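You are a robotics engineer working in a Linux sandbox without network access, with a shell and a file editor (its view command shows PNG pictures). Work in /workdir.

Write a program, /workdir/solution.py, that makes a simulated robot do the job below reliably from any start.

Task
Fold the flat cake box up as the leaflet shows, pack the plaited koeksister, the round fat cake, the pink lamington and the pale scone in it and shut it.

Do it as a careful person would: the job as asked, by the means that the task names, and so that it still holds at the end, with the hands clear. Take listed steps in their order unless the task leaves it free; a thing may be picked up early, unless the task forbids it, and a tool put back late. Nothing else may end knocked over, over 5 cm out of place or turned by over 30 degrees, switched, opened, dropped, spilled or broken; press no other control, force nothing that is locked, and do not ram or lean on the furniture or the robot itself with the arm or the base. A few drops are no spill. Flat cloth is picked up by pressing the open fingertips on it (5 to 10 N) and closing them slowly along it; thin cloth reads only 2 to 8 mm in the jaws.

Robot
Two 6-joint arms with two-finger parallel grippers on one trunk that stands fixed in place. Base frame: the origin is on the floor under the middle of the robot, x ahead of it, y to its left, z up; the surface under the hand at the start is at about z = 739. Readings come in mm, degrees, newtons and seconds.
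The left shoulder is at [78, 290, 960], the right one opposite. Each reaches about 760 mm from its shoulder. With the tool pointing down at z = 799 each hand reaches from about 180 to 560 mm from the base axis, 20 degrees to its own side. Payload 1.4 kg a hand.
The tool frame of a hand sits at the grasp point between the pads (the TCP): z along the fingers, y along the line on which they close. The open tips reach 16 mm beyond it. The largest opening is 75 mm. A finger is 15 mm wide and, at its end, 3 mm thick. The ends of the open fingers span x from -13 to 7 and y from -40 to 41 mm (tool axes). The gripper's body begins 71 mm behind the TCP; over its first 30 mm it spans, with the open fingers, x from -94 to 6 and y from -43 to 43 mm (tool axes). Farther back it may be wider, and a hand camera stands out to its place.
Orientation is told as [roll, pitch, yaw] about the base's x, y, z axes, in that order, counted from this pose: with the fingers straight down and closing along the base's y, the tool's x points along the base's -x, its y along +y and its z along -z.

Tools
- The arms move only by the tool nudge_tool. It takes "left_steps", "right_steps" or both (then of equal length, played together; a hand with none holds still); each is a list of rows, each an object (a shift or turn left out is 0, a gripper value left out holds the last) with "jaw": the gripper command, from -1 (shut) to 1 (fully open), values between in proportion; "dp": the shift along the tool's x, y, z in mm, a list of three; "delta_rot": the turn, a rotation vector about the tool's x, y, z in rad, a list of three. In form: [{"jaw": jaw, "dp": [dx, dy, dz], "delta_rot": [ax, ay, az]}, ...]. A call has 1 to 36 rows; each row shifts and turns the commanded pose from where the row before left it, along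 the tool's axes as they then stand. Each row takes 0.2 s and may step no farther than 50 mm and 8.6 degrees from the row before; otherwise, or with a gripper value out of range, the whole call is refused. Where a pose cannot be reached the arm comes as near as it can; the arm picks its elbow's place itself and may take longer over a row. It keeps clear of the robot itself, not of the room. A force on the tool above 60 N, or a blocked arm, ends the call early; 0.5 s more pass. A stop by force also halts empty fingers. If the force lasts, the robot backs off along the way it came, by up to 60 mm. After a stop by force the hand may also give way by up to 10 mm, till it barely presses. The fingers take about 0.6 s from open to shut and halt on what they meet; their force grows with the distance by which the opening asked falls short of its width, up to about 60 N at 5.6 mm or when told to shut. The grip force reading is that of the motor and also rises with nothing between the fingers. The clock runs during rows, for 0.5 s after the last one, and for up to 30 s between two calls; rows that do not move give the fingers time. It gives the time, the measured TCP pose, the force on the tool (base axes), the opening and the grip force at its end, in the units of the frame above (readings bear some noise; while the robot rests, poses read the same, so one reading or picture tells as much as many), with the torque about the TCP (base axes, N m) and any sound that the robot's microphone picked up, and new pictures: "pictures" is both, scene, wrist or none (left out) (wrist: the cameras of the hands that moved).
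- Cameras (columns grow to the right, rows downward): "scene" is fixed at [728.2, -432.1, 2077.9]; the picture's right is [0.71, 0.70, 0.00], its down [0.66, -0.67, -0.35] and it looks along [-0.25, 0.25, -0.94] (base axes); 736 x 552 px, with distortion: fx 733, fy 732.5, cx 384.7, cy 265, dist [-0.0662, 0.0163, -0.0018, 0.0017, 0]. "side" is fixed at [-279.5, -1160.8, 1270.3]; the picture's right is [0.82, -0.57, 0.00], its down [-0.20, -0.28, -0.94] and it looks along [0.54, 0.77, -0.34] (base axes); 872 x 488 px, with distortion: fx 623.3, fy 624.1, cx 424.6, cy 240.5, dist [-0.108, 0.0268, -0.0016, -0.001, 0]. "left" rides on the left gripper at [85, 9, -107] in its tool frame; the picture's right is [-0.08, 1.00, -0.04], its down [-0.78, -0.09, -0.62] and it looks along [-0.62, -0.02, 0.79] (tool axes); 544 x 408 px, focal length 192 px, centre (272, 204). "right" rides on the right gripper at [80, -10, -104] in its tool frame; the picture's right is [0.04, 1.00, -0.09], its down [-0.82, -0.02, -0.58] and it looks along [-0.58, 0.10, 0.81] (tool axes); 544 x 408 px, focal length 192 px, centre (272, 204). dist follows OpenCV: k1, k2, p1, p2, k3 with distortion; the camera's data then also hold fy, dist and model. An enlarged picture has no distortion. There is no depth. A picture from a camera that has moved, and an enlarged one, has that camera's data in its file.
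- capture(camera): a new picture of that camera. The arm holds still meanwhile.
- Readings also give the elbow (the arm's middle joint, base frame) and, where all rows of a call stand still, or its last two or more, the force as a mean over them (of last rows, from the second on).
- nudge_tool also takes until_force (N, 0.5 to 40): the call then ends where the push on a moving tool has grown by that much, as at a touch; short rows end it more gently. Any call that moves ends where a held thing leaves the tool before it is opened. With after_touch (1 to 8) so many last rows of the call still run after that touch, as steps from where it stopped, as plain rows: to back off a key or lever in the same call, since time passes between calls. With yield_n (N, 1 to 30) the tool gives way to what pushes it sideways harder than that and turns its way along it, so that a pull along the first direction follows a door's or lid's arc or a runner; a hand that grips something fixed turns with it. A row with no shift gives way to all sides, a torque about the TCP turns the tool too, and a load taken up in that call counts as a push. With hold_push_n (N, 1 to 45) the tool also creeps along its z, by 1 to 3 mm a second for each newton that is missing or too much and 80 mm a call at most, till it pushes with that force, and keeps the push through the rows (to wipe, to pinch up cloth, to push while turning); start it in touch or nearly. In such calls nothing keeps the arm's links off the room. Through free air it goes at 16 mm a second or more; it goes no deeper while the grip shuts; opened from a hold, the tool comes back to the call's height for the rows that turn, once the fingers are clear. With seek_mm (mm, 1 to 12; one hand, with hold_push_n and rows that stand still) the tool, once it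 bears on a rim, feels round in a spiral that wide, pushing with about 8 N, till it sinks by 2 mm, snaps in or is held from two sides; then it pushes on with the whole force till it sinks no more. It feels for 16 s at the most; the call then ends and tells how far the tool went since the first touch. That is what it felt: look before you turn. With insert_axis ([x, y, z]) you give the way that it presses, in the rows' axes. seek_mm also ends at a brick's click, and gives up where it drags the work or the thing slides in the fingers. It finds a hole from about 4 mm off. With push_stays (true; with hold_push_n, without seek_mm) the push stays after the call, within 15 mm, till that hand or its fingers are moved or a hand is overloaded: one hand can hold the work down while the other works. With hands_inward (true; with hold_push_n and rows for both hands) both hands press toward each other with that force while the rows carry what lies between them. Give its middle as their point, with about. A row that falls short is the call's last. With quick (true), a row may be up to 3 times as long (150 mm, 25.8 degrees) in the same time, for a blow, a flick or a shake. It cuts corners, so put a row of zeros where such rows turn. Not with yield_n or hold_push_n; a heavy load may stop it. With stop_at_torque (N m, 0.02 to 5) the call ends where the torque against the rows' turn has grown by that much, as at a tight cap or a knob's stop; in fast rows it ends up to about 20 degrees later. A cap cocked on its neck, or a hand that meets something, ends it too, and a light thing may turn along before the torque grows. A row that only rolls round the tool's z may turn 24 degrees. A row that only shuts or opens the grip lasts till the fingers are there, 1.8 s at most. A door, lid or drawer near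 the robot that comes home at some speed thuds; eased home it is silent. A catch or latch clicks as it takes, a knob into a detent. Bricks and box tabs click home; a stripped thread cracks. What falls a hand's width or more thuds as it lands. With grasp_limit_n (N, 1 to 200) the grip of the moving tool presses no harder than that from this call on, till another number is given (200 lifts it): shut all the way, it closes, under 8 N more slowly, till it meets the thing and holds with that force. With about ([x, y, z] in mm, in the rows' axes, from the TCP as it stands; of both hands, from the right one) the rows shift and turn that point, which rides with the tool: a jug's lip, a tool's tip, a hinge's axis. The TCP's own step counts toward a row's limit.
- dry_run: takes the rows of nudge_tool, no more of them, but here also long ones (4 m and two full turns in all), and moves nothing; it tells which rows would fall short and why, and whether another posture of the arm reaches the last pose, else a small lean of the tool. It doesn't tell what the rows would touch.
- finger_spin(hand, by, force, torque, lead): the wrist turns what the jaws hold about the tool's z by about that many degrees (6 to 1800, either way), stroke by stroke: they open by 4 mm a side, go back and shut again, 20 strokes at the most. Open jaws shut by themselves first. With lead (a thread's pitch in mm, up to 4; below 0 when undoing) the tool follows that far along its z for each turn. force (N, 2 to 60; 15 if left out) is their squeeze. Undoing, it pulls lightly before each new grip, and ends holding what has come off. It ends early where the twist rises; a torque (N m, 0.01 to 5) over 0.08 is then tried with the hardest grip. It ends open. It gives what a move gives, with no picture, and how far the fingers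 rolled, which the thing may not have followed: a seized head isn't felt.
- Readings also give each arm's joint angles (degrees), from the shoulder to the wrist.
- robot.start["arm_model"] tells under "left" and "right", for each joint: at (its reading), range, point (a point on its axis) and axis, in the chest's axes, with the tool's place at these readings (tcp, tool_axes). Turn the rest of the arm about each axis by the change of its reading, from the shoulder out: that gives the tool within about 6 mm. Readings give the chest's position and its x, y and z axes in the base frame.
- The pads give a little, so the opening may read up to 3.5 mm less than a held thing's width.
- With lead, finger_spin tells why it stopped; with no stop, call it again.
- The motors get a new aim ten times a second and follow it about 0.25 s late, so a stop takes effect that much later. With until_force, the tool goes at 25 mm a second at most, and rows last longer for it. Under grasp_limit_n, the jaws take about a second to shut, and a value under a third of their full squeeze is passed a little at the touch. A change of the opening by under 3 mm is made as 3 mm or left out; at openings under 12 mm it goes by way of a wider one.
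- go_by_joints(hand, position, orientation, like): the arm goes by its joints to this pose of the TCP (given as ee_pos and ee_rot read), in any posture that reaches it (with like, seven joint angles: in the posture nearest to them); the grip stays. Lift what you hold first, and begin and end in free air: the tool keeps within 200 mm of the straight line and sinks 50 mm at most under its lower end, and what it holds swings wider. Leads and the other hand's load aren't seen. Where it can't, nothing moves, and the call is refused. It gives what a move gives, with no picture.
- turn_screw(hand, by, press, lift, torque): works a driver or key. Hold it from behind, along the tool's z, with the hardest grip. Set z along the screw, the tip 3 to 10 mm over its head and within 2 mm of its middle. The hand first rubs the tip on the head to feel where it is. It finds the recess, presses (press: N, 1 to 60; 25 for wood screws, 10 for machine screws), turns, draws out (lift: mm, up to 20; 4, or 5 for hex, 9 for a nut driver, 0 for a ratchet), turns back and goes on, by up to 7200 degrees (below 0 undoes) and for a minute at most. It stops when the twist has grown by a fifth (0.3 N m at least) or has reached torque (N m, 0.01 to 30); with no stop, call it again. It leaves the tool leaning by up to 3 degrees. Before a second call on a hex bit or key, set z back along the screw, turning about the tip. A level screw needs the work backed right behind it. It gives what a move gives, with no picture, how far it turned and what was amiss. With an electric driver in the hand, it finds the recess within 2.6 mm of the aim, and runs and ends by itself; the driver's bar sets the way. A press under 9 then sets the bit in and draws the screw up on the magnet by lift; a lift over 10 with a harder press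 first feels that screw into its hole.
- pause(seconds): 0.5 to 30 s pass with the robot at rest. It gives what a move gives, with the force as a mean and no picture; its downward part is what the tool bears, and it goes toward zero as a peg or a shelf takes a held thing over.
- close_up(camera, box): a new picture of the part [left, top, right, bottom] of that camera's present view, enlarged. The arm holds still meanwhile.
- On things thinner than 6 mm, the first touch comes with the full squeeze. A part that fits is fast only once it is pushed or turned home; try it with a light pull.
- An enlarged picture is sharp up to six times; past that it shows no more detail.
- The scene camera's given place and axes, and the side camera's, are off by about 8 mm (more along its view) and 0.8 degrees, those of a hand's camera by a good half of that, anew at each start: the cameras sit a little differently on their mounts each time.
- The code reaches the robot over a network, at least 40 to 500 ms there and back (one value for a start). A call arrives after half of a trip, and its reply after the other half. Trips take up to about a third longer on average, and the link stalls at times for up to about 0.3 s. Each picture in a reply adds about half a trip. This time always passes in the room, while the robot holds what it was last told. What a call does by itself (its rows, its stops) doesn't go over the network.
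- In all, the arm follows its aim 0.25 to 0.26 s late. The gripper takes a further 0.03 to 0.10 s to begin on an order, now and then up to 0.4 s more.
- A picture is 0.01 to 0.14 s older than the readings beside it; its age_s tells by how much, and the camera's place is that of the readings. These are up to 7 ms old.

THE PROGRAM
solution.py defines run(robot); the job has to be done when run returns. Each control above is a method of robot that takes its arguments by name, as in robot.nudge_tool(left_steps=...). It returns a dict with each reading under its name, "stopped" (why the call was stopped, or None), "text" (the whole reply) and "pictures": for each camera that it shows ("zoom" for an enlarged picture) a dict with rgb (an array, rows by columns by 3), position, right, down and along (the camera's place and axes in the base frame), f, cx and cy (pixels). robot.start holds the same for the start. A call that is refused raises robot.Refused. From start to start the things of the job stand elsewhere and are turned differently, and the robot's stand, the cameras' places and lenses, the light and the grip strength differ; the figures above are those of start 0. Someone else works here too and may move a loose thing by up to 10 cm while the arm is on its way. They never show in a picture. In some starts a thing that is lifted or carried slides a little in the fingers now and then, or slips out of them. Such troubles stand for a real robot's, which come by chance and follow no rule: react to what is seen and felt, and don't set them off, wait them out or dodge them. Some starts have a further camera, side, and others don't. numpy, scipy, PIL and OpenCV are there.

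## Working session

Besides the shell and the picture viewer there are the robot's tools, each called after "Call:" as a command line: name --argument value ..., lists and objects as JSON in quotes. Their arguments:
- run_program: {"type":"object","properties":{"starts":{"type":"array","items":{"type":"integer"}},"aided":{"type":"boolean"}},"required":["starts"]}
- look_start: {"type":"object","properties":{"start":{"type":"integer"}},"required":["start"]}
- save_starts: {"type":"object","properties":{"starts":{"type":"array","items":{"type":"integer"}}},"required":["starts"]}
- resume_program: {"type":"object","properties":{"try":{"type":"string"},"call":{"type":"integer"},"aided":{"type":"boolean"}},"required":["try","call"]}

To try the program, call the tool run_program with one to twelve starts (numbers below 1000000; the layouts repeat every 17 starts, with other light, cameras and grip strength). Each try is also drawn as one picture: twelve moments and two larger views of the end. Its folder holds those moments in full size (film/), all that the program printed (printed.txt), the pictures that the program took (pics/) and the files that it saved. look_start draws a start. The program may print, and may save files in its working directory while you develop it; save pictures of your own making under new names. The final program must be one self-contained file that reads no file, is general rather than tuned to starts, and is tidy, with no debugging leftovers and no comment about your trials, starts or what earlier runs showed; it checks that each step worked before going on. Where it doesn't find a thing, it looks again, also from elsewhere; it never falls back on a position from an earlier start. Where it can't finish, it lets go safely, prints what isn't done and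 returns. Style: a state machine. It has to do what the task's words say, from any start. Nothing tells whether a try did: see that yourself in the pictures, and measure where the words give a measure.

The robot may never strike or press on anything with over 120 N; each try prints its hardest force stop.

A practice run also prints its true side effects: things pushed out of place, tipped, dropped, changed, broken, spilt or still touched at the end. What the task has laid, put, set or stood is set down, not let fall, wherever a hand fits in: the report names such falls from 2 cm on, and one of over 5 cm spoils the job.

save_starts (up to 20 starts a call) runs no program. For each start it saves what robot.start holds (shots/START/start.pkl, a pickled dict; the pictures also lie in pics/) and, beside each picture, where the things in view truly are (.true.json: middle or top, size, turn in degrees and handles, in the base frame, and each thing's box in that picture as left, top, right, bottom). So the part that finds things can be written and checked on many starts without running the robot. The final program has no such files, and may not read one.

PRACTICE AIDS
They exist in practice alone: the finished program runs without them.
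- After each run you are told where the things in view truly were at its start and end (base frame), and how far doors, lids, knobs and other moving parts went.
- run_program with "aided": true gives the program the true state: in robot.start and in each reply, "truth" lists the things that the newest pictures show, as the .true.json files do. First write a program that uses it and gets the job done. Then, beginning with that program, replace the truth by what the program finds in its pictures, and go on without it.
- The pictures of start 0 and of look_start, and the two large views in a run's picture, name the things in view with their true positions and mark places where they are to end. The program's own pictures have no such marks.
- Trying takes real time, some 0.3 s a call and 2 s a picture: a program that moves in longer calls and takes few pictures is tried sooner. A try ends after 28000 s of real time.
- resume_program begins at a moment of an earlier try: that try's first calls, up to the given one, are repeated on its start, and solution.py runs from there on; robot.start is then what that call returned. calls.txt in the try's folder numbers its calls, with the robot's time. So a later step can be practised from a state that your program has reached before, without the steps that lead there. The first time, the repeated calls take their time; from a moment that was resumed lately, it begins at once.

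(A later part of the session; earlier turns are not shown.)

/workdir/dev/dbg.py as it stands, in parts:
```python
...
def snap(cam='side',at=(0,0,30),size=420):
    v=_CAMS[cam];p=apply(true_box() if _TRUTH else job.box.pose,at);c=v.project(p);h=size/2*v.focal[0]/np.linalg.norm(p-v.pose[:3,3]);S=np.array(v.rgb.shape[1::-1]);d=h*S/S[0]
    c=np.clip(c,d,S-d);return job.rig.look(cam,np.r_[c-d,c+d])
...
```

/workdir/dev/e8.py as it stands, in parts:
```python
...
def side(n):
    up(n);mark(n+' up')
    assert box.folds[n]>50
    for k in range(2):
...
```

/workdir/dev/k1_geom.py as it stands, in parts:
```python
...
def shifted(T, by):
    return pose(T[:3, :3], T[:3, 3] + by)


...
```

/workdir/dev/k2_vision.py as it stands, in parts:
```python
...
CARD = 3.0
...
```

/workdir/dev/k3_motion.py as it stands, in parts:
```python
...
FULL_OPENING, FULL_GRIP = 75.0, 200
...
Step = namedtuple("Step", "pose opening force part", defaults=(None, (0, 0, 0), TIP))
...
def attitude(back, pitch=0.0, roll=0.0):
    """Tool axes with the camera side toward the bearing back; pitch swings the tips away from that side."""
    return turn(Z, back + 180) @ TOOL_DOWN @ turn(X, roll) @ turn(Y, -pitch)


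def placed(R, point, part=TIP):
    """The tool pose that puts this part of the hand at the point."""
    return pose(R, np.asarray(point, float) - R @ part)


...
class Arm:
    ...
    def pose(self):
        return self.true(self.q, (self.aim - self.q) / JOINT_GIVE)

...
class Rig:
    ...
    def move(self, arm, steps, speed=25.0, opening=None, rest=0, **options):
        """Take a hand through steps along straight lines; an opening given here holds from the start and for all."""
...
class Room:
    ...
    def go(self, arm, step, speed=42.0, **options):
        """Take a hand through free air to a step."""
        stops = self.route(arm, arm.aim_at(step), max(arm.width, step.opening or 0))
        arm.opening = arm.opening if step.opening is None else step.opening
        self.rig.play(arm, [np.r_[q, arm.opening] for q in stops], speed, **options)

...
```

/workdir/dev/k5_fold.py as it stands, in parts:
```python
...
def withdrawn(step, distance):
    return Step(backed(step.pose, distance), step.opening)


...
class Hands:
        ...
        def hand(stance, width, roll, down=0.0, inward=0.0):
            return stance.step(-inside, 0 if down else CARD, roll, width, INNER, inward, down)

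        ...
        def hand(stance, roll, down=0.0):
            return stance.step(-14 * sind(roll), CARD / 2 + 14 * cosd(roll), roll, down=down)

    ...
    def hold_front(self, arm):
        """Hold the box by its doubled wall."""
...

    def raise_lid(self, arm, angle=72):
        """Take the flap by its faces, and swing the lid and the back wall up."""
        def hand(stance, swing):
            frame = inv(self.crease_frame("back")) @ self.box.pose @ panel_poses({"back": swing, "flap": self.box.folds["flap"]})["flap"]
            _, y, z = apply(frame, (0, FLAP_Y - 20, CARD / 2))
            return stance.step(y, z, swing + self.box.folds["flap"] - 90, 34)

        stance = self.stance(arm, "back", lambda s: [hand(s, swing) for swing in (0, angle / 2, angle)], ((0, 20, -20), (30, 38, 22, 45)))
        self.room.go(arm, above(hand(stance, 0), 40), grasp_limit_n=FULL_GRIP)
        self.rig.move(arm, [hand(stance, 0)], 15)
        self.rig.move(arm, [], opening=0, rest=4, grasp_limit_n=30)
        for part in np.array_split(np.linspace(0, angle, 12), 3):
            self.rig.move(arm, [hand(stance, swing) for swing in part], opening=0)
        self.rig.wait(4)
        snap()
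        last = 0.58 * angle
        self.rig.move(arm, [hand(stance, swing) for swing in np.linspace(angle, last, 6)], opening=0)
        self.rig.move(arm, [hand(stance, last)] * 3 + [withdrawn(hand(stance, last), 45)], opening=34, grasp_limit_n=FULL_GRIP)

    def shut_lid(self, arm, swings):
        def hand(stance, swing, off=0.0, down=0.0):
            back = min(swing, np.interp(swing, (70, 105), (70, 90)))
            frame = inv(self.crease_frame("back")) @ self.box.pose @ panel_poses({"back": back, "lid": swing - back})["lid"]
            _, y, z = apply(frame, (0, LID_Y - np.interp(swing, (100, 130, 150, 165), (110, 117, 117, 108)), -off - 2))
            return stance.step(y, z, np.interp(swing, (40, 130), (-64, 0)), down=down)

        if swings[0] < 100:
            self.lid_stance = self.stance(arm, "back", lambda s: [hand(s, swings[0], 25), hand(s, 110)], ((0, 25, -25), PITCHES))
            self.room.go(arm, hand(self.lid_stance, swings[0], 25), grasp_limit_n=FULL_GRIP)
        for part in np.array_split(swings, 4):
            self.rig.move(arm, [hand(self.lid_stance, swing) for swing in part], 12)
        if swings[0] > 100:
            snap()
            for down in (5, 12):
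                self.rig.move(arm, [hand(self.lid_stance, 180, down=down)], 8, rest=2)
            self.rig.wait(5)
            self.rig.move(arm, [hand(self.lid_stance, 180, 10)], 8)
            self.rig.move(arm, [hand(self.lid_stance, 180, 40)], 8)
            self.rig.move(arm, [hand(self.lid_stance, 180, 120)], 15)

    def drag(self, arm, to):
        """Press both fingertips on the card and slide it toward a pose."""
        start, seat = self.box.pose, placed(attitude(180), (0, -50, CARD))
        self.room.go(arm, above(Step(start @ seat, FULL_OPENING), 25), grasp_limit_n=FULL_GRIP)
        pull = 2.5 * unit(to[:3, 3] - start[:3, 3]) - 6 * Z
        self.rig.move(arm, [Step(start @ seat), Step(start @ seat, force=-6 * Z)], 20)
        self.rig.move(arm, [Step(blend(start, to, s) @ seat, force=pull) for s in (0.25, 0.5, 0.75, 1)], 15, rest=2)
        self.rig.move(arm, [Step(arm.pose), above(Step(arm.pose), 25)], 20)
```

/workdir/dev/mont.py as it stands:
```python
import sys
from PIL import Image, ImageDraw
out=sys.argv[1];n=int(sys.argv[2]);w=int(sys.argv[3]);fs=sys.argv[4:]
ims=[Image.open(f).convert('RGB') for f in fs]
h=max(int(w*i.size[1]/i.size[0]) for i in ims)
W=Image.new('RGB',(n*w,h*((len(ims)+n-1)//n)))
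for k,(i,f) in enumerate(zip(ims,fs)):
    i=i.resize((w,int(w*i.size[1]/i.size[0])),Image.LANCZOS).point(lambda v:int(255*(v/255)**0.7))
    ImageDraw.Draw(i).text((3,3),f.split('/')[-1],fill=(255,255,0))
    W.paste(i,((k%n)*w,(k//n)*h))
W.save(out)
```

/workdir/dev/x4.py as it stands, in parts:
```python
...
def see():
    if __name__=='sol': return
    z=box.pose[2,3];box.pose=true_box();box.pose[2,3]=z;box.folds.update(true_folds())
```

```bash
cd /workdir && cat dev/dbg.py dev/x4.py dev/e8.py dev/mk.sh dev/res.py dev/fake.py dev/lg.sh dev/lf.sh dev/last.sh dev/off.py
```

```text
import pickle as _pk, io as _io, base64 as _b64, zlib as _zl, time as _tm
np.set_printoptions(suppress=True, linewidth=200, precision=1)
_LOG=[];_REC=[];_TRUTH={};_MARKS={};_N=[0];_CAMS={};_STATE=None
def log(*a):
    _LOG.append(' '.join(f'{x:.1f}' if isinstance(x,float) else str(x) for x in a))
def flush():
    open('log.txt','w').write('\n'.join(_LOG)+'\n');_pk.dump(_REC,open('rec.pkl','wb'));_pk.dump(_MARKS,open('marks.pkl','wb'))
_SHORT={'front wall':'front','wall top':'top','inner wall':'inner','back wall':'back','lid':'lid','lid flap':'flap','right side':'near side','left side':'far side','right front ear':'near front ear','left front ear':'far front ear','right back ear':'near back ear','left back ear':'far back ear','right lid wing':'near wing','left lid wing':'far wing'}
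_AB={'near side':'nS','far side':'fS','near front ear':'nFE','far front ear':'fFE','near back ear':'nBE','far back ear':'fBE','front':'F','top':'T','inner':'I','back':'B','lid':'L','near wing':'nW','far wing':'fW','flap':'Fl'}
_call0=Rig.call
def true_box():
    b=_TRUTH['flat cake box'];return pose(turn(Z,b['yaw']-180),np.array(b['centre'])-[0,0,1.5])
def true_folds(): return {v:_TRUTH['flat cake box '+k]['now'] for k,v in _SHORT.items() if 'flat cake box '+k in _TRUTH}
_SHOWN={}
def _call(self,tool,**kw):
    r=_call0(self,tool,**kw);_N[0]+=1
    tr={t['name']:t for t in (r.get('truth') or [])};_TRUTH.update(tr)
    _REC.append(dict(n=_N[0],t=r.get('t'),tool=tool,kw={k:v for k,v in kw.items() if 'steps' not in k},truth=dict(_TRUTH),fresh=list(tr),text=r['text'],arms={s:dict(q=a.q,aim=a.aim,lead=a.lead,pose=a.pose,mount=a.mount,force=a.force,width=a.width,errors=a.errors) for s,a in self.arms.items()}))
    if tool not in('capture','close_up'):
        s=f"#{_N[0]} t{r['t']:.0f}"
        B=true_box() if 'flat cake box' in _TRUTH else job.box.pose if getattr(globals().get('job'),'box',None) else np.eye(4)
        for h,a in self.arms.items():
            if h+'_steps' in kw or kw.get('hand')==h: s+=f" {h[0]}{apply(inv(B)@a.pose,TIP).round().astype(int)} F{(a.force@B[:3,:3]).round().astype(int)} w{a.width:.0f}"+(f" g{a.grip:.0f}" if a.grip>1 else '')
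        if 'flat cake box' in tr:
            b=tr['flat cake box'];u=f" |{b['centre'][0]:.0f},{b['centre'][1]:.0f} y{wrap(b['yaw']-180):.0f}"+(f" TILT{b['tilt']}" if b.get('tilt') else '')
            if _SHOWN.get('box')!=u: s+=u;_SHOWN['box']=u
        for k,v in true_folds().items():
            if abs(v-_SHOWN.get(k,0))>0.9: s+=f" {_AB[k]}{v:.0f}";_SHOWN[k]=v
        if r['stopped']: s+=' STOP:'+str(r['stopped'])[:60]
        for l in r['text'].split('\n'):
            if 'sound' in l or 'heard' in l or 'short' in l: s+=' !'+l[:80]
        log(' '.join(s.split()).replace('[ ','['))
    return r
Rig.call=_call
def mark(label):
    class P(_pk.Pickler):
        def persistent_id(s,o):
            if o is job.rig.robot: return ('robot',)
            if o is job.rig.reply: return ('reply',)
            if isinstance(o,type) and o.__module__==__name__: return ('class',o.__name__)
            if isinstance(o,np.ndarray) and o.ndim==3 and o.size>100000: return ('zeros',o.shape)
    f=_io.BytesIO();P(f).dump((job,_TRUTH,_CAMS,_N[0]));_MARKS[label]=(_N[0],_b64.b64encode(_zl.compress(f.getvalue())).decode());log('==',label,_N[0],'cpu',_tm.process_time());flush()
def restore(robot):
    global job
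    class U(_pk.Unpickler):
        def persistent_load(s,p): return robot if p[0]=='robot' else robot.start if p[0]=='reply' else globals()[p[1]] if p[0]=='class' else np.zeros(p[1],np.float32)
    job,t,c,_N[0]=U(_io.BytesIO(_zl.decompress(_b64.b64decode(_STATE)))).load();_TRUTH.update(t);_CAMS.update(c)
    for a in job.rig.arms.values():
        if 'left_ee_pos' in robot.start: a.note(robot.start)
def snap(cam='side',at=(0,0,30),size=420):
    v=_CAMS[cam];p=apply(true_box() if _TRUTH else job.box.pose,at);c=v.project(p);h=size/2*v.focal[0]/np.linalg.norm(p-v.pose[:3,3]);S=np.array(v.rgb.shape[1::-1]);d=h*S/S[0]
    c=np.clip(c,d,S-d);return job.rig.look(cam,np.r_[c-d,c+d])
def run(robot):
    import traceback
    try:
        if _STATE: restore(robot)
        else: _CAMS.update({k:View(v) for k,v in robot.start['pictures'].items()})
        _TRUTH.update({t['name']:t for t in (robot.start.get('truth') or [])})
        main(robot)
    except Exception: log(traceback.format_exc());print(traceback.format_exc()[-300:])
    finally:
        try: mark('end')
        finally: flush()
CAL={4:{'left':[-0.0004, 0.0348, 0.3041, -1.2733, 0.8955, 1.1917, 0.1279, -0.0123, -0.1614, -0.0587, -0.3336, 0.1451, -0.076, 0.2448, -0.1339, 0.0053, -1.3276, 1.373, -0.7446, 1.6158, 0.3404, -0.4543],
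'right':[-0.0248, -0.575, 0.6659, -0.386, 0.2843, 1.0133, -0.3387, 0.3587, 0.3837, 0.4984, -0.1175, 0.1507, -0.0766, -0.1927, 0.5087, -0.1278, -0.3714, -0.0834, 1.0538, -0.0093, 0.3278, -0.7176]}}
class J: pass
def setup(robot,s=4):
    global job,rig,room,box,hands,L,R
    if not _STATE:
        job=J();job.rig=Rig(robot);job.box=Box(true_box());job.room=Room(job.rig,job.box)
        for h in SIDES: job.rig.arms[h].set_errors(np.array(CAL[s][h]))
    rig,room,box=job.rig,job.room,job.box;hands=Hands(rig,room,box);L,R=rig.left,rig.right;see()
def see():
    if __name__=='sol': return
    z=box.pose[2,3];box.pose=true_box();box.pose[2,3]=z;box.folds.update(true_folds())
def up(name):
    for k in range(5):
        if np.degrees(np.arctan2(*hands.edge(name)[::-1]))>(32 if name=='top' else 53): break
        hands.pry(R,name);see()
def s0():
    room.go(L,Step(placed(attitude(180),[300,300,940]),0))
    to=pose(p=(385,-205,box.pose[2,3]))
    for k in range(2): hands.drag(R,to);box.pose=to;see()
def side(n):
    up(n);mark(n+' up')
    assert box.folds[n]>50
    for k in range(2):
        if box.folds[n]<92: hands.flatten(R,n,170 if box.folds[n]>66 else 130,5);see()
def s1(): side('near side')
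def s2(): side('far side')
def s3():
    for n in('far back ear','near back ear','near front ear','far front ear'): hands.swing_ear(R,n,158,7);see();assert box.folds[n]>65
    snap()
def s4(): hands.pry(R,'top');see()
def s6(): room.go(L,Step(placed(attitude(180),[300,300,940]),0));hands.tuck(R);see()
def s7(): rig.move(R,hands.press_top(R));see()
def s8(): side('far wing')
def s9(): side('near wing')
def s10(): side('flap');snap()
def s11(): side('far wing');job.out=hands.hold_down(L,12,-40,15);see()
def s12(): hands.raise_lid(R);see();rig.move(L,job.out)
def s13():
    job.out=hands.hold_front(L);see()
    hands.shut_lid(R,np.linspace(box.folds['back']+box.folds['lid'],112,8));see()
    rig.move(L,job.out[:1]*3+job.out[1:]+[Step(shifted(job.out[1].pose,(0,100,20)))],opening=36,grasp_limit_n=FULL_GRIP)
    hands.shut_lid(R,np.linspace(118,180,12));see();snap()
def main(robot):
    setup(robot)
    for k in range(getattr(job,'k',0),14): globals()[f's{k}']();job.k=k+1;mark(f's{k}')
#!/bin/bash
# dev/mk.sh exp.py : build solution.py from library + debug hooks + experiment (defines main(robot))
cd /workdir; cat dev/k[0-9]*_*.py dev/dbg.py "$@" > solution.py; python3 -m py_compile solution.py
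#!/usr/bin/env python3
# dev/res.py RUNPREFIX label : append the state at that mark to solution.py, print try and call
import sys,glob,pickle,os
d=glob.glob(f'/workdir/runs/{sys.argv[1]}*')[0];n,s=pickle.load(open(d+'/marks.pkl','rb'))[sys.argv[2]]
open('/workdir/solution.py','a').write(f'\n_STATE={s!r}\n');print(os.path.basename(d),n,len(s))
"""Offline smoke test: runs solution.py against a robot that tracks perfectly and touches nothing."""
import runpy,pickle,sys,numpy as np,glob,json,os,copy
from scipy.spatial.transform import Rotation as Ro
s=int(sys.argv[1]) if len(sys.argv)>1 else 4
class Robot:
    class Refused(Exception): pass
    lim=200
    def __init__(r):
        r.start=pickle.load(open(f'/workdir/shots/{s}/start.pkl','rb'));r.start['truth']=[t for f in glob.glob(f'/workdir/shots/{s}/pics/*.true.json') for t in json.load(open(f))['things']]
        r.s=dict(r.start);r.s.update(text='',stopped=None)
    def nudge_tool(r,**k):
        D=np.diag([-1.,1,-1]);r.s=dict(r.s);r.lim=k.get('grasp_limit_n',r.lim)
        for h in('left','right'):
            for row in k.get(h+'_steps',[]):
                assert np.linalg.norm(row['dp'])<=50*(3 if k.get('quick') else 1) and np.degrees(np.linalg.norm(row['delta_rot']))<=8.6*(3 if k.get('quick') else 1),row
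                R=Ro.from_euler('xyz',r.s[h+'_ee_rot'],degrees=True).as_matrix()@D
                r.s[h+'_ee_pos']=r.s[h+'_ee_pos']+R@row['dp'];r.s[h+'_ee_rot']=Ro.from_matrix(R@Ro.from_rotvec(row['delta_rot']).as_matrix()@D).as_euler('xyz',degrees=True)
                r.s[h+'_width']=(row['jaw']+1)*37.5 or 50*(r.lim==10);r.s['t']+=.2
        r.s['t']+=.7;return r.s
    def pause(r,seconds): r.s['t']+=seconds;return r.s
    def capture(r,camera): return r.s
    def close_up(r,camera,box): return dict(r.s,pictures={'zoom':r.s['pictures'][camera]})
os.makedirs('/tmp/fake',exist_ok=True);os.chdir('/tmp/fake')
g={'__name__':'sol'};exec(compile(open('/workdir/solution.py').read(),'/workdir/solution.py','exec'),g);rb=Robot()
if g.get('_STATE'):
    st=rb.start;rb.start={};g['restore'](rb)
    for h,a in g['job'].rig.arms.items():
        rb.s[h+'_ee_pos']=a.command[:3,3];rb.s[h+'_ee_rot']=Ro.from_matrix(a.command[:3,:3]@np.diag([-1.,1,-1])).as_euler('xyz',degrees=True)
    rb.s['truth']=list(g['_TRUTH'].values());rb.start=rb.s
g['run'](rb)
#!/bin/bash
cd /workdir; d=$(dev/last.sh); [ -n "$1" ] && d=$(ls -d runs/$1*|head -1); sed -E 's/ t[0-9]+ / /' $d/log.txt
#!/bin/bash
/workdir/dev/lg.sh $1 | grep -v stance | grep -E ' (nS|fS|[nf][FB]E|F|T|I|B|L|nW|fW|Fl)-?[0-9]+|^[^#]|\||!|STOP'
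#!/bin/bash
ls -d /workdir/runs/* | sort | tail -1
import glob,json,pickle,time,sys,os
for _f in sorted(glob.glob('/workdir/dev/k[0-9]*_*.py')): exec(compile(open(_f).read(),_f,'exec'))
from PIL import Image
np.set_printoptions(suppress=True,linewidth=170,precision=2)
def loadpic(p):
    c=json.load(open(p+'.json'));c['rgb']=np.array(Image.open(p+'.png').convert('RGB'));return c
def truth(s):
    T={}
    for f in glob.glob(f'/workdir/shots/{s}/pics/*.true.json'):
        for t in json.load(open(f))['things']: T[t['name']]=t
    return T
def start(s): return pickle.load(open(f'/workdir/shots/{s}/start.pkl','rb'))
def montage(ims,n,w,out='/workdir/pics/m.png',g=0.75):
    ims=[cv2.resize(np.clip(i,0,255).astype(np.uint8),(w,int(w*i.shape[0]/i.shape[1])),interpolation=cv2.INTER_AREA) for i in ims]
    h=max(i.shape[0] for i in ims);W=np.zeros((h*((len(ims)+n-1)//n),n*w,3),np.uint8)
    for k,i in enumerate(ims): W[(k//n)*h:(k//n)*h+i.shape[0],(k%n)*w:(k%n+1)*w]=i
    Image.fromarray((255*(W/255)**g).astype(np.uint8)).save(out)
def loadrun(d):
    """records of a run; those with a picture get 'pic' (path) """
    d=glob.glob(f'/workdir/runs/{d}*')[0]
    R=pickle.load(open(d+'/rec.pkl','rb'));fs=sorted(f[:-4] for f in glob.glob(d+'/pics/*.png'))
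    rs=[r for r in R if r['tool'] in('capture','close_up')]
    for r,f in zip(rs[::-1],fs[::-1]): r['pic']=f
    return R
def tbox(b): return pose(turn(Z,b['yaw']-180),np.array(b['centre'])-[0,0,1.5])
```

```bash
cd /workdir && ls runs | tail -5 && ls runs/037* runs/037*/pics runs/037*/film && ls pics && dev/lf.sh 037 | tail -50 && cat dev/old/k3_v1.py | sed -n '/def find_tips/,$p'
```

```text
033_start4
034_start4
035_start4
036_start4
037_start4
runs/037_start4:
calls.txt
film
film.png
log.txt
marks.pkl
pics
printed.txt
rec.pkl
solution.py

runs/037_start4/film:
00_373s.png
01_394s.png
02_394s.png
03_420s.png
04_444s.png
05_469s.png
06_469s.png
07_496s.png
08_523s.png
09_552s.png
10_552s.png
11_571s.png

runs/037_start4/pics:
275_zoom.json
275_zoom.png
all_scene.png
m.png
m2.png
#157 r[2 75 77] F[7 2 0] w60 |402,-216 y13 F90 T78 I101 nS91 fS90 nFE90 fFE90 nBE91 fBE91
#158 r[1 73 53] F[-1 -1 26] w60 F90 T88 I92
#159 r[2 74 79] F[0 1 -2] w60 F90 T87
== s7 159 cpu 0.5
#162 r[98 -230 3] F[5 -2 20] w53 g11 |403,-216 y13
#163 r[90 -230 22] F[3 0 25] w48 g6 fW52
#165 r[109 -230 36] F[-14 7 1] w75 fW26
#168 r[88 -230 3] F[-2 -1 22] w65 g10 |404,-216 y13
#169 r[74 -228 19] F[1 -1 24] w48 g8 fW89
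#171 r[92 -231 56] F[-6 2 -2] w74 fW49
#174 r[76 -232 3] F[4 -3 20] w66 g7 |405,-216 y14
#175 r[55 -230 15] F[1 1 24] w37 fW117
#176 fW167
#177 r[82 -233 67] F[6 -4 0] w75 fW92
== far wing up 177 cpu 0.8
== s8 177 cpu 0.8
#180 r[-97 -224 2] F[-2 1 26] w59 g13 |404,-216 y14
#181 r[-91 -221 23] F[-8 3 24] w52 g9 nW57
#183 r[-106 -227 36] F[5 -4 -2] w75 nW29
#185 r[-86 -232 1] F[3 -1 24] w74 |404,-216 y13
#187 r[-72 -232 24] F[7 -3 21] w49 g8 nW92
#189 r[-90 -233 58] F[4 -5 -2] w75 nW50
#192 r[-75 -230 2] F[-2 2 25] w67 g8 |403,-216 y13
#193 r[-59 -230 18] F[-4 2 21] w34 nW124
#194 nW170
#195 r[-80 -230 69] F[8 -5 -2] w74 nW94
== near wing up 195 cpu 1.0
== s9 195 cpu 1.0
#198 r[-1 -302 2] F[-7 7 21] w51 g10 |404,-218 y13
#199 r[0 -297 20] F[-3 -6 24] w44 g6 |405,-216 y13 Fl46 fW91
#200 |406,-211 y13 Fl41
#201 r[4 -327 36] F[-11 8 0] w75 |406,-211 y12 Fl19 fW89
#204 r[-1 -295 2] F[-2 2 21] w68 g6 |407,-212 y12
#205 r[0 -286 21] F[-1 -3 26] w49 g6 |406,-209 y12 Fl72 fW88
#207 r[1 -305 49] F[-11 7 0] w75 Fl38 fW87
#210 r[2 -287 2] F[-2 2 22] w68 g6 |406,-211 y12
#211 r[2 -268 17] F[2 0 21] w34 Fl114
#212 Fl157
#213 r[3 -296 61] F[-11 8 1] w75 Fl88 fW83
== flap up 213 cpu 1.3
#216 r[0 -263 21] F[1 -5 26] w51 |407,-211 y12 Fl104
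#217 r[0 -254 14] F[-1 -3 28] w30 Fl138
#218 r[1 -248 10] F[-3 -4 27] w13 Fl166
#220 r[-1 -282 68] F[0 1 -2] w75 Fl98
== s10 221 cpu 1.4
== end 221 cpu 1.4
def find_tips(view, mount, width):
    """Pixels of the two dark fingertips against a lighter ground, or None."""
    found = []
    for corner in tip_corners(width):
        tip, shank = view.project(np.array([corner, corner - (4, 0, 25)]), mount)
        length, ahead = np.linalg.norm(tip - shank), unit(tip - shank)
        rows, columns = np.indices(view.rgb.shape[:2])
        near = np.hypot(columns - tip[0], rows - tip[1]) < 1.1 * length
        grey = cv2.GaussianBlur(view.rgb[..., :2].mean(-1), (0, 0), 0.8)
        dark, light = np.percentile(grey[near], (2, 60))
        labels, count = ndimage.label(ndimage.binary_opening(near & (grey < (dark + light) / 2)))
        if count == 0 or light < 1.6 * dark:
            return None
        finger = np.argwhere(labels == 1 + np.argmax(np.bincount(labels.ravel())[1:]))[:, ::-1]
        reach = finger @ ahead
        end = finger[reach > reach.max() - 0.05 * length].mean(0)
        found.append(end + (reach.max() - end @ ahead) * ahead)
        if np.linalg.norm(found[-1] - tip) > 0.85 * length:
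            return None
    return np.array(found)


def fit_arm(arm, sightings, tips):
    """Fit the arm's errors to (reading, camera pose) pairs and to its fingertips' pixels; gives the misses in mm."""
    def misses(errors):
        arm.set_errors(errors)
        parts = []
        for reading, camera in sightings:
            off = inv(arm.true(reading) @ pose(p=TIP)) @ camera @ inv(arm.mount) @ pose(p=TIP)
            parts.append(np.r_[off[:3, 3] / 0.7, np.degrees(log_rot(off[:3, :3])) / 0.15])
        for view, width, pixels in tips:
            parts.append((view.project(tip_corners(width), arm.mount) - pixels).ravel() * 450 / view.focal[0])
        return np.concatenate(parts + [errors])

    fit = least_squares(misses, arm.errors, loss="soft_l1", f_scale=2.0, max_nfev=8)
    return 0.7 * np.linalg.norm(misses(fit.x)[:6 * len(sightings)].reshape(-1, 6)[:, :3], axis=1)


def survey_poses(arm, blank, count):
    """Varied hand poses above the blank from which its edge shows well, in a short order."""
    poses, joints = [], []
    for x, y, z in itertools.product((-40, 60), (-120, 0, 90, 180), (60, 130)):
        point = apply(blank, (x, y, z))
        for swing, pitch, roll in itertools.product((-80, -40, 0, 40, 80), (-10, 20, 45, 60), (-45, -20, 0, 20, 45)):
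            T = placed(attitude(bearing(ARM_FOOT[arm.side] - point) + swing, pitch, roll), point)
            camera = T @ arm.mount
            q, margin = inverse(arm.side, T)
            if margin > 9 and camera[2, 3] > blank[2, 3] + 70 and arm.platform_gap(arm.balls(T)) > 35:
                pixels = arm.lens.project(apply(blank, lifted(RIM[::4], CARD)), camera)
                if (arm.lens.shows(pixels) & (pixels[:, 1] < arm.lens.centre[1] + 25)).mean() > 0.4:
                    poses.append(T)
                    joints.append(q * (1.5, 1.5, 1, 1, 1, 0.6))
    if len(poses) < count:
        raise Trouble("the %s hand can't get a look at the flat box" % arm.side)
    joints = np.array(joints)
    chosen = [int(np.argmin(np.linalg.norm(joints - joints.mean(0), axis=1)))]
    while len(chosen) < count:
        chosen.append(int(np.argmax(np.linalg.norm(joints[:, None] - joints[chosen], axis=2).min(1))))
    return [poses[k] for k in chosen[:1] + sorted(chosen[1:], key=lambda k: joints[k, 5])]


def joint_path(arm, goal, floor):
    """Poses from the present goal to a new one by way of the joints, with the tool no lower than floor."""
    a, b = arm.joints(arm.goal)[0], arm.joints(goal)[0]
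    path = [arm.true(forward(arm.side, a + s * (b - a))[0]) for s in np.linspace(0, 1, 3 + int(np.abs(b - a).max() / 14))[1:-1]]
    return [shifted(T, max(0.0, floor - T[2, 3]) * Z) for T in path] + [goal]


def calibrate(rig, side, blank):
    arm, sightings, tips = rig.arms[side], [], []
    for T in survey_poses(arm, blank, 10):
        rig.move(45, FULL_OPENING, 1, **{side: joint_path(arm, T, blank[2, 3] + 75)})
        view = rig.look(side)
        rough = align_roughly(view, inv(blank) @ view.pose, (inv(blank) @ arm.pose)[:3, 3])
        camera, matches = fit_camera_to_blank(view, rough)
        if camera is None or len(matches[0]) < 80:
            continue
        sightings.append((arm.reading, blank @ camera))
        view.pose = camera
        pixels = view.project(tip_corners(arm.width), arm.mount)
        behind = view.on_level(pixels, CARD)
        if len(tips) < 2 and (np.abs(behind[:, 0]) < 105).all() and (np.abs(behind[:, 1] + 70) < 190).all():
            close = rig.look(side, np.r_[pixels.mean(0) - (92, 69), pixels.mean(0) + (92, 69)])
            found = find_tips(close, arm.mount, arm.width)
            tips += [] if found is None else [(close, arm.width, found)]
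        if len(sightings) in (1, 4):
            fit_arm(arm, sightings, tips)
    return fit_arm(arm, sightings, tips), tips
```

View /workdir/runs/037_start4/pics/275_zoom.png

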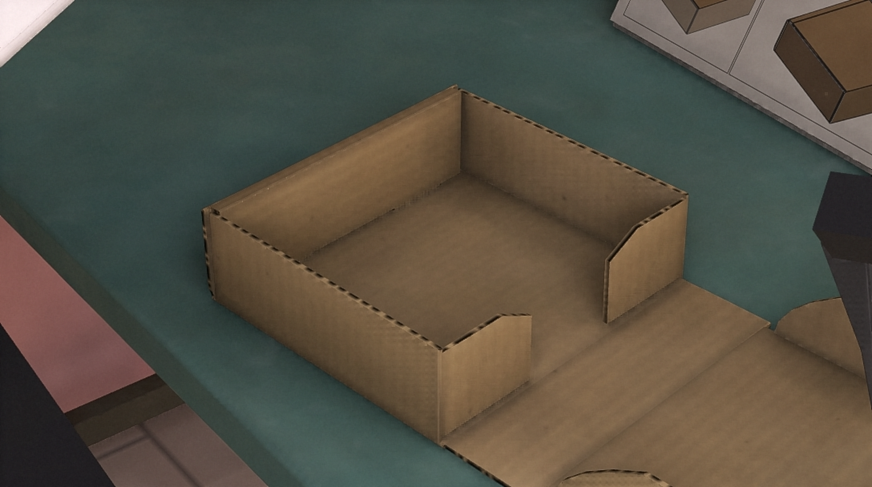

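View /workdir/pics/all_scene.png

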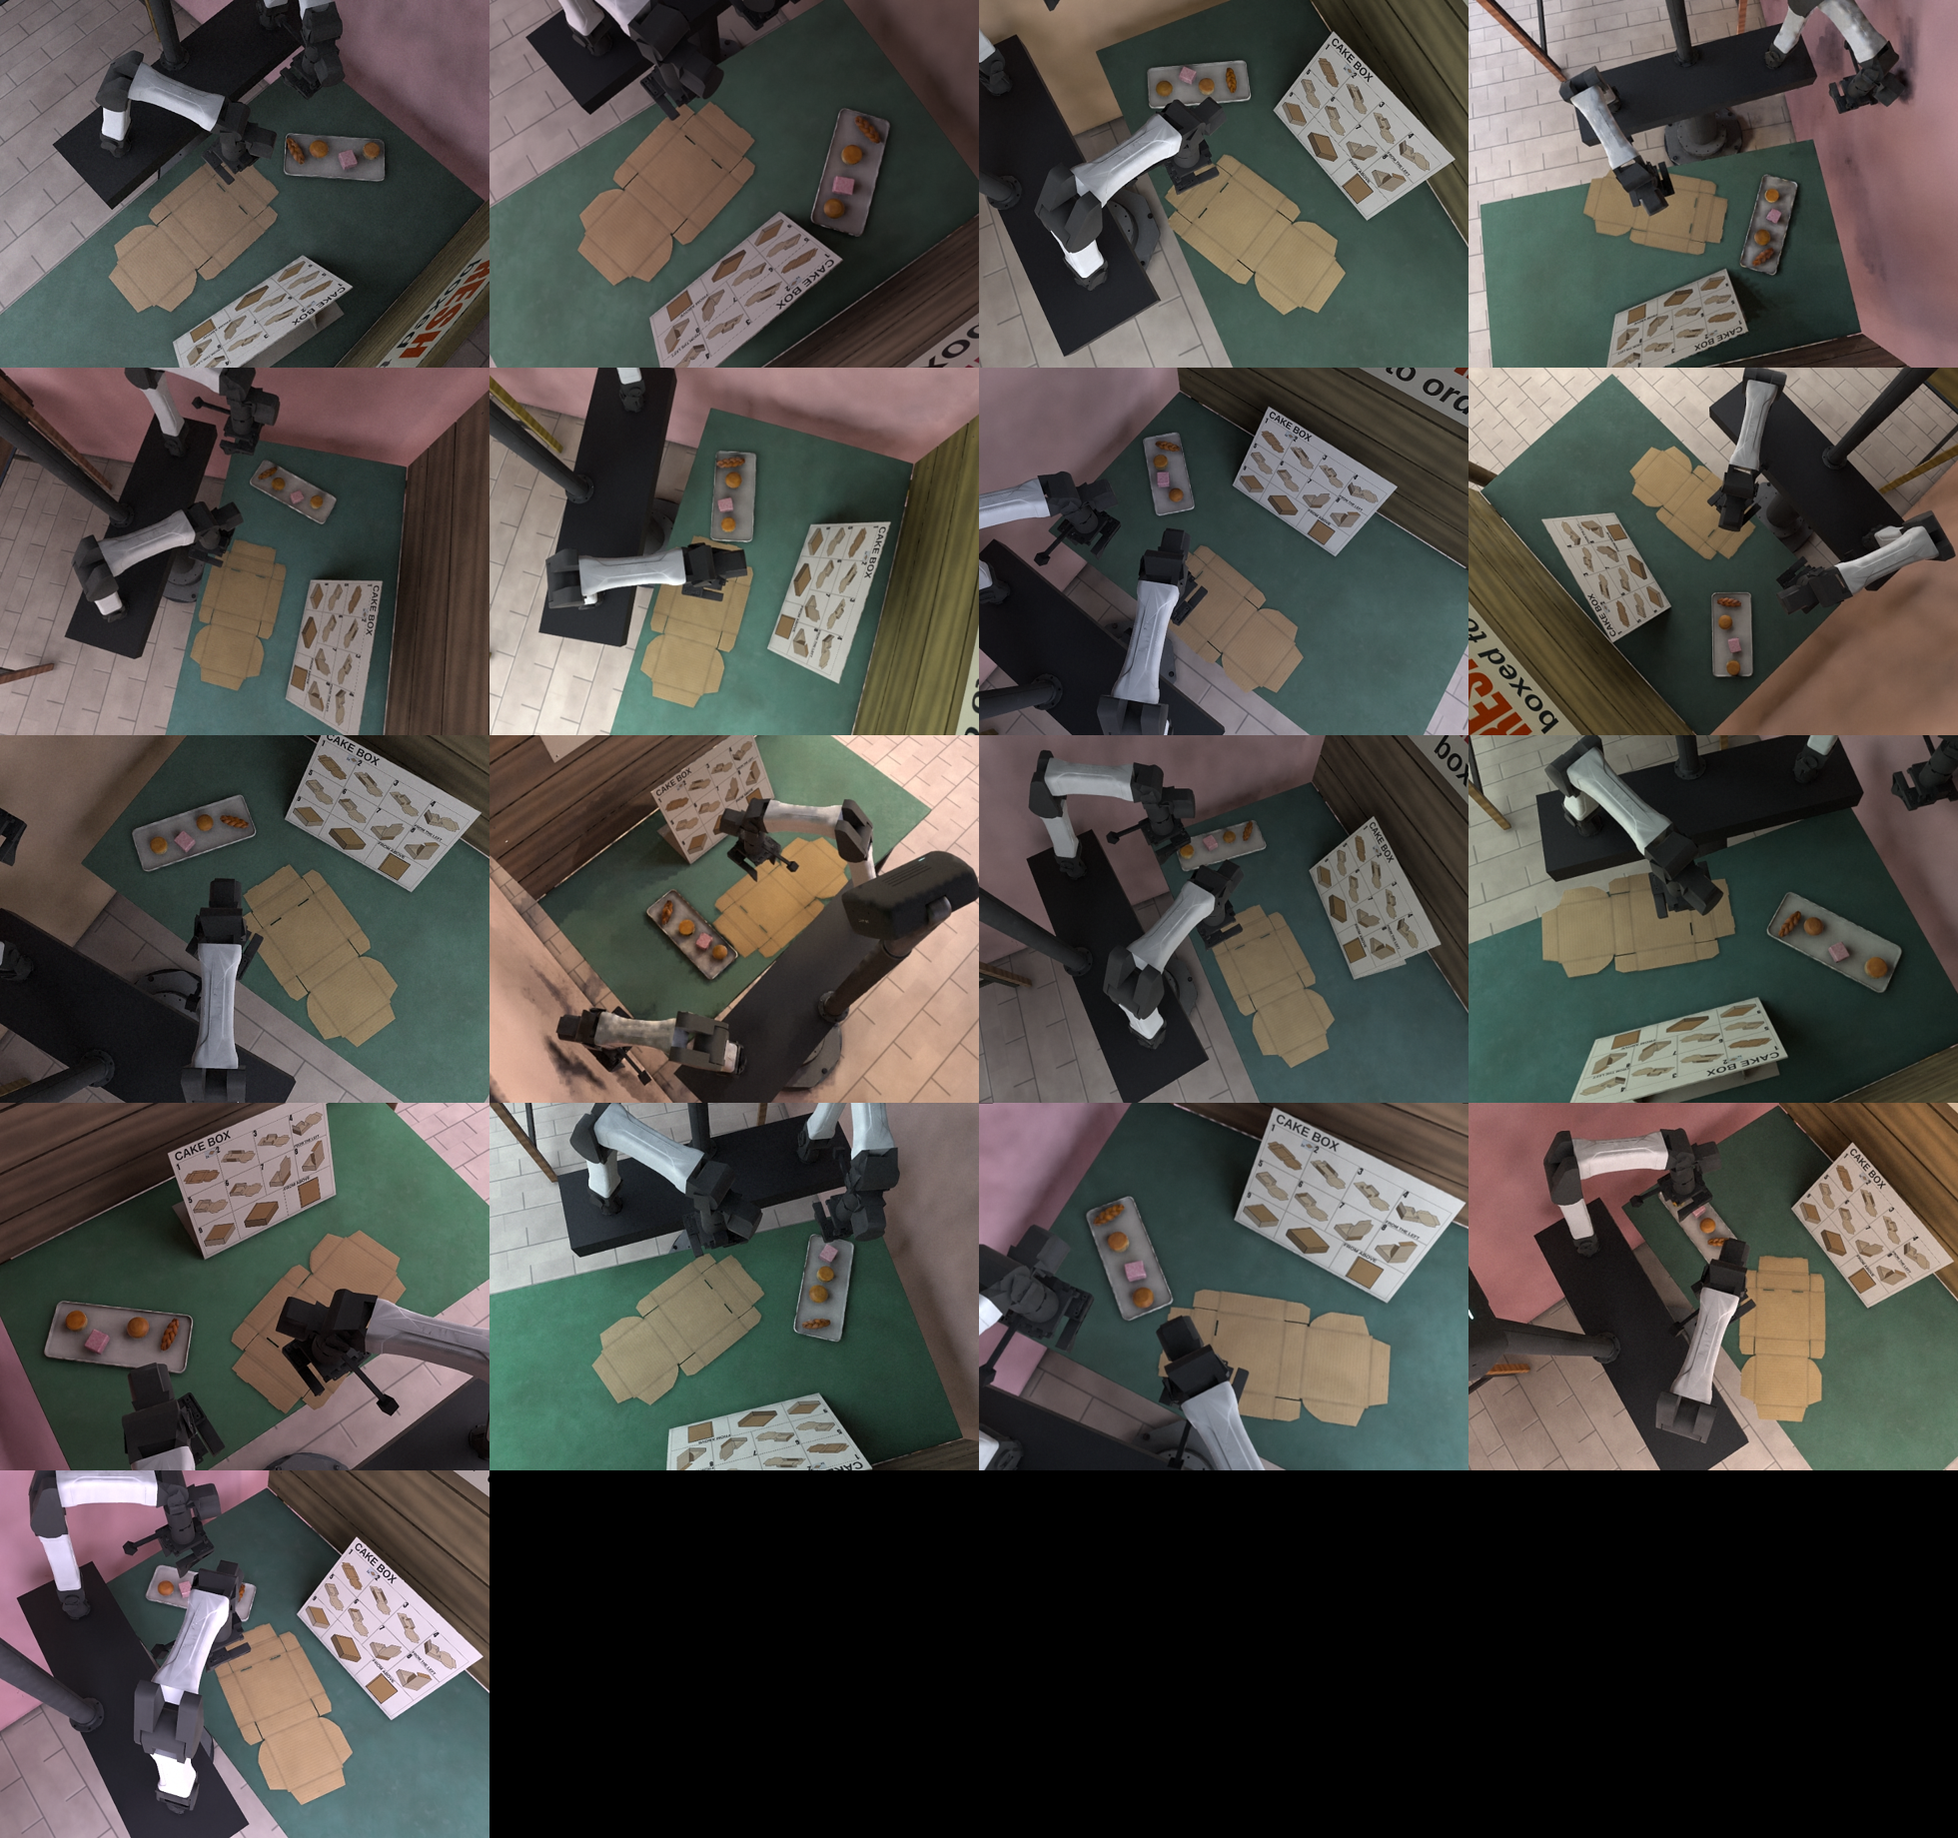

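```bash
cd /workdir && python3 - <<'E'
import re
s=open('dev/k5_fold.py').read()
s=s.replace("placed(attitude(180), (0, -50, CARD))","placed(attitude(180), (-22, 0, CARD))")
open('dev/k5_fold.py','w').write(s)
s=open('dev/e8.py').read()
i=s.index('def s11');j=s.index('def main')
s=s[:i]+'''def s11():
    side('far wing')
    to=pose(p=(400,-90,box.pose[2,3]))
    hands.drag(R,to);box.pose=to;see()
    room.go(R,Step(placed(attitude(180),[330,-380,880]),34))
def s12(): job.out=hands.hold_front(L);see();hands.raise_lid(R);box.folds['back']=41;see()
def s13():
    hands.shut_lid(R,np.linspace(box.folds['back']+box.folds['lid'],112,8));see()
    rig.move(L,job.out[:1]*3+job.out[1:]+[Step(shifted(job.out[1].pose,(0,100,20)))],opening=36,grasp_limit_n=FULL_GRIP)
    hands.shut_lid(R,np.linspace(118,180,12));see();snap()
'''+s[j:]
open('dev/e8.py','w').write(s)
E
dev/mk.sh dev/x4.py dev/e8.py; python3 dev/res.py 037 s10; python3 dev/fake.py; grep -v '^#' /tmp/fake/log.txt
```

```text
037_start4 221 6628
ce = self.stance(arm, "back", lambda s: [hand(s, swing) for swing in (0, angle / 2, angle)], ((0, 20, -20), (30, 38, 22, 45)))
  File "/workdir/solution.py", line 783, in stance
    raise Trouble("the %s hand can't get at the %s" % (arm.side, name))
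sol.Trouble: the right hand can't get at the back

== far wing up 221 cpu 0.6
stance far wing 14.0 [  82.3 -222.6    0. ] [-10.   0.   0.]
== s11 233 cpu 0.9
stance front 14.0 [ 0.  81.5  0. ] [-9.4  0.  -3.4]
Traceback (most recent call last):
  File "/workdir/solution.py", line 1063, in run
    main(robot)
    ~~~~^^^^^^^
  File "/workdir/solution.py", line 1116, in main
    for k in range(getattr(job,'k',0),14): globals()[f's{k}']();job.k=k+1;mark(f's{k}')
                                           ~~~~~~~~~~~~~~~~~~^^
  File "/workdir/solution.py", line 1109, in s12
    def s12(): job.out=hands.hold_front(L);see();hands.raise_lid(R);box.folds['back']=41;see()
                                                 ~~~~~~~~~~~~~~~^^^
  File "/workdir/solution.py", line 963, in raise_lid
    stance = self.stance(arm, "back", lambda s: [hand(s, swing) for swing in (0, angle / 2, angle)], ((0, 20, -20), (30, 38, 22, 45)))
  File "/workdir/solution.py", line 783, in stance
    raise Trouble("the %s hand can't get at the %s" % (arm.side, name))
sol.Trouble: the right hand can't get at the back

== end 237 cpu 1.0
```

```bash
cd /workdir && python3 - <<'E'
s=open('dev/k5_fold.py').read()
s=s.replace("def raise_lid(self, arm, angle=72)","def raise_lid(self, arm, angle=48)")
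s=s.replace('''swing + self.box.folds["flap"] - 90, 34)''','''0.75 * swing + self.box.folds["flap"] - 90, 34)''')
s=s.replace("((0, 20, -20), (30, 38, 22, 45))","((0, 20, -20), (20, 10, 30))")
s=s.replace('''            self.room.go(arm, hand(self.lid_stance, swings[0], 25), grasp_limit_n=FULL_GRIP)
''','''            self.room.go(arm, withdrawn(hand(self.lid_stance, swings[0], 25), 60), grasp_limit_n=FULL_GRIP)
            self.rig.move(arm, [hand(self.lid_stance, swings[0], 25)])
''')
open('dev/k5_fold.py','w').write(s)
E
sed -i "s/box.folds\['back'\]=41/box.folds['back']=25/" dev/e8.py
dev/mk.sh dev/x4.py dev/e8.py; python3 dev/res.py 037 s10; python3 dev/fake.py; grep -v '^#' /tmp/fake/log.txt
```

```text
037_start4 221 6628
== far wing up 221 cpu 0.5
stance far wing 14.0 [  82.3 -222.6    0. ] [-10.   0.   0.]
== s11 233 cpu 0.8
stance front 14.0 [ 0.  81.5  0. ] [-9.4  0.  -3.4]
stance back 14.0 [  0.  -81.5   0. ] [ 9.4 -0.  -3.4]
== s12 247 cpu 0.9
stance back 12.5 [  0.  -81.5   0. ] [ 9.8 -0.  -1.7]
== s13 266 cpu 1.2
== end 266 cpu 1.2
```

Call:
resume_program --try "037_start4" --call 221 --aided true

```text
start 4: the program ran to its end; ended at 633 s after 26 calls; force stops 0; side effects: cake box front is still touched; cake box inner is still touched; picture: runs/038_start4/film.png
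truly, at the start (base frame, mm): flat cake box middle [428.0, -132.0, 735.0], turned -179.0 degrees; plaited koeksister middle [394.0, 350.0, 748.0], turned -134.0 degrees; flat cake box inside top [428.0, -134.0, 737.0], turned -179.0 degrees; round fat cake middle [446.0, 316.0, 752.0], turned 173.0 degrees; pink lamington middle [529.0, 281.0, 751.0], turned 37.0 degrees; pale scone middle [607.0, 281.0, 752.0], turned 91.0 degrees; flat cake box right front ear middle [314.0, -28.0, 735.0], turned to -0.0 degrees (shut 90.0, open 0.0); flat cake box right side middle [316.0, -135.0, 735.0], turned to 0.0 degrees (shut 90.0, open 0.0); flat cake box front wall middle [425.0, -25.0, 735.0], turned to -0.0 degrees (shut 90.0, open 0.0); flat cake box wall top middle [425.0, 4.0, 735.0], turned to -0.0 degrees (shut 90.0, open 0.0); flat cake box inner wall middle [424.0, 32.0, 735.0], turned to -0.0 degrees (shut 90.0, open 0.0); flat cake box right back ear middle [319.0, -242.0, 735.0], turned to 0.0 degrees (shut 90.0, open 0.0); flat cake box back wall middle [431.0, -239.0, 735.0], turned to -0.0 degrees (shut 90.0, open 0.0); flat cake box left front ear middle [537.0, -22.0, 735.0], turned to -0.0 degrees (shut 90.0, open 0.0); flat cake box left side middle [540.0, -129.0, 735.0], turned to 0.0 degrees (shut 90.0, open 0.0); enamel cake tray middle [509.0, 306.0, 740.0], turned -106.0 degrees
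truly, at the end (base frame, mm): flat cake box middle [404.0, -112.0, 735.0], turned -173.0 degrees; plaited koeksister middle [394.0, 350.0, 748.0], turned -134.0 degrees; flat cake box inside top [404.0, -114.0, 737.0], turned -173.0 degrees; round fat cake middle [446.0, 316.0, 752.0], turned 173.0 degrees; pink lamington middle [529.0, 281.0, 751.0], turned 37.0 degrees; pale scone middle [607.0, 281.0, 752.0], turned 91.0 degrees; flat cake box wall top middle [395.0, -34.0, 787.0], turned to 86.5 degrees (shut 90.0, open 0.0); flat cake box inner wall middle [396.0, -37.0, 762.0], turned to 94.0 degrees (shut 90.0, open 0.0); flat cake box front wall middle [395.0, -31.0, 761.0], turned to 89.5 degrees (shut 90.0, open 0.0); flat cake box left front ear middle [452.0, -28.0, 761.0], turned to 89.6 degrees (shut 90.0, open 0.0); flat cake box right side middle [319.0, -122.0, 761.0], turned to 91.1 degrees (shut 90.0, open 0.0); flat cake box lid flap middle [436.0, -393.0, 793.0], turned to 79.2 degrees (shut 90.0, open 0.0); flat cake box left side middle [490.0, -102.0, 761.0], turned to 89.6 degrees (shut 90.0, open 0.0); flat cake box right lid wing middle [348.0, -327.0, 779.0], turned to 94.2 degrees (shut 90.0, open 0.0); flat cake box lid middle [428.0, -318.0, 759.0], turned to -1.2 degrees (shut 90.0, open 0.0); flat cake box left lid wing middle [506.0, -309.0, 779.0], turned to 98.2 degrees (shut 90.0, open 0.0)
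truly, parts that move: flat cake box right front ear turns from 90 (shut) to 0 (open) degrees: -0 at the start, -0 to 90 on the way, 89.6 at the end; flat cake box right side turns from 90 (shut) to 0 (open) degrees: 0 at the start, 0 to 91.1 on the way, 91.1 at the end; flat cake box front wall turns from 90 (shut) to 0 (open) degrees: -0 at the start, -0 to 90.5 on the way, 89.5 at the end; flat cake box wall top turns from 90 (shut) to 0 (open) degrees: -0 at the start, -0 to 88.2 on the way, 86.5 at the end; flat cake box inner wall turns from 90 (shut) to 0 (open) degrees: -0 at the start, -0 to 100.9 on the way, 94 at the end; flat cake box right back ear turns from 90 (shut) to 0 (open) degrees: 0 at the start, 0 to 90.7 on the way, 90.6 at the end; flat cake box back wall turns from 90 (shut) to 0 (open) degrees: -0 at the start, -0.1 to -0 on the way, -0 at the end; flat cake box left front ear turns from 90 (shut) to 0 (open) degrees: -0 at the start, -0 to 90 on the way, 89.6 at the end
CHES))
                      ~~~~~~~~~~~^^^^^^^^^^^^^^^^^^^^^^^^^^^^^^^^^^^^^^^^^^^^^^^^^^^^^^^^^^^^^^^^^^^^^^^^^^^^^^^^^^^^^^^^
  File "solution.py", line 783, in stance
    raise Trouble("the %s hand can't get at the %s" % (arm.side, name))
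<run_path>.Trouble: the right hand can't get at the back
```

```bash
cd /workdir && dev/lg.sh | cut -c1-150 | head -40; python3 dev/mont.py pics/m.png 2 700 runs/038*/pics/*zoom.png runs/038*/film/11*
```

```text
== far wing up 221 cpu 0.5
stance far wing 14.0 [  82.3 -222.6    0. ] [-10.   0.   0.]
#222 r[74 -223 65] F[-9 5 2] w75 |407,-211 y12 F90 T87 I92 Fl98 nS91 fS90 nFE90 fFE90 nBE91 fBE91 nW94 fW83
#223 r[73 -225 14] F[2 -2 24] w74
#224 r[57 -222 15] F[4 5 32] w51 Fl96 fW105
#225 r[50 -225 10] F[4 6 31] w33 Fl94 fW131
#226 r[43 -227 5] F[3 3 31] w12 Fl92 fW166
#227 Fl90
#228 r[71 -228 67] F[-4 3 -2] w75 |407,-211 y13 Fl79 fW98
#229 r[-21 -1 25] F[1 -1 3] w75
#230 r[-21 -2 2] F[1 0 8] w75
#231 r[-21 20 2] F[-2 -3 6] w74 |404,-112 y6
#232 r[-19 17 25] F[-1 0 -2] w75 |404,-111 y6
#233 r[-100 -265 143] F[4 -1 0] w34
== s11 233 cpu 0.7
stance front 14.0 [ 0.  81.5  0. ] [-9.4  0.  -3.4]
#234 l[4 78 85] F[-6 9 -2] w36
#235 l[4 78 35] F[1 -2 2] w36
#236 l[4 79 30] F[-1 0 0] w9 g36 I94
#237 l[4 78 32] F[3 -3 6] w9 g36
stance back 14.0 [  0.  -81.5   0. ] [ 9.4 -0.  -3.4]
#238 r[8 -292 61] F[-4 4 1] w34
#239 r[6 -292 20] F[-2 1 2] w34
#240 r[6 -288 19] F[-1 2 1] w2 g29
#241 r[2 -279 62] F[3 -2 -2] w2 g29 |404,-112 y7 TILT1 F90 L5 Fl75
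#242 r[7 -253 118] F[-1 -2 -3] w2 g29 |404,-112 y6 TILT1 L12 Fl70
#243 r[4 -211 165] F[-6 -2 -3] w2 g29 |404,-112 y7 TILT1 Fl67
#244 t628
#246 r[2 -259 112] F[2 1 4] w2 g29 |404,-112 y7 F90 L4 Fl72
#247 r[-12 -251 157] F[1 0 -2] w34 L-1 Fl79
== s12 247 cpu 0.9
Traceback (most recent call last):
  File "solution.py", line 1064, in run
    main(robot)
    ~~~~^^^^^^^
  File "solution.py", line 1117, in main
    for k in range(getattr(job,'k',0),14): globals()[f's{k}']();job.k=k+1;mark(f's{k}')
                                           ~~~~~~~~~~~~~~~~~~^^
  File "solution.py", line 1112, in s13
    hands.shut_lid(R,np.linspace(box.folds['back']+box.folds['lid'],112,8));see()
```

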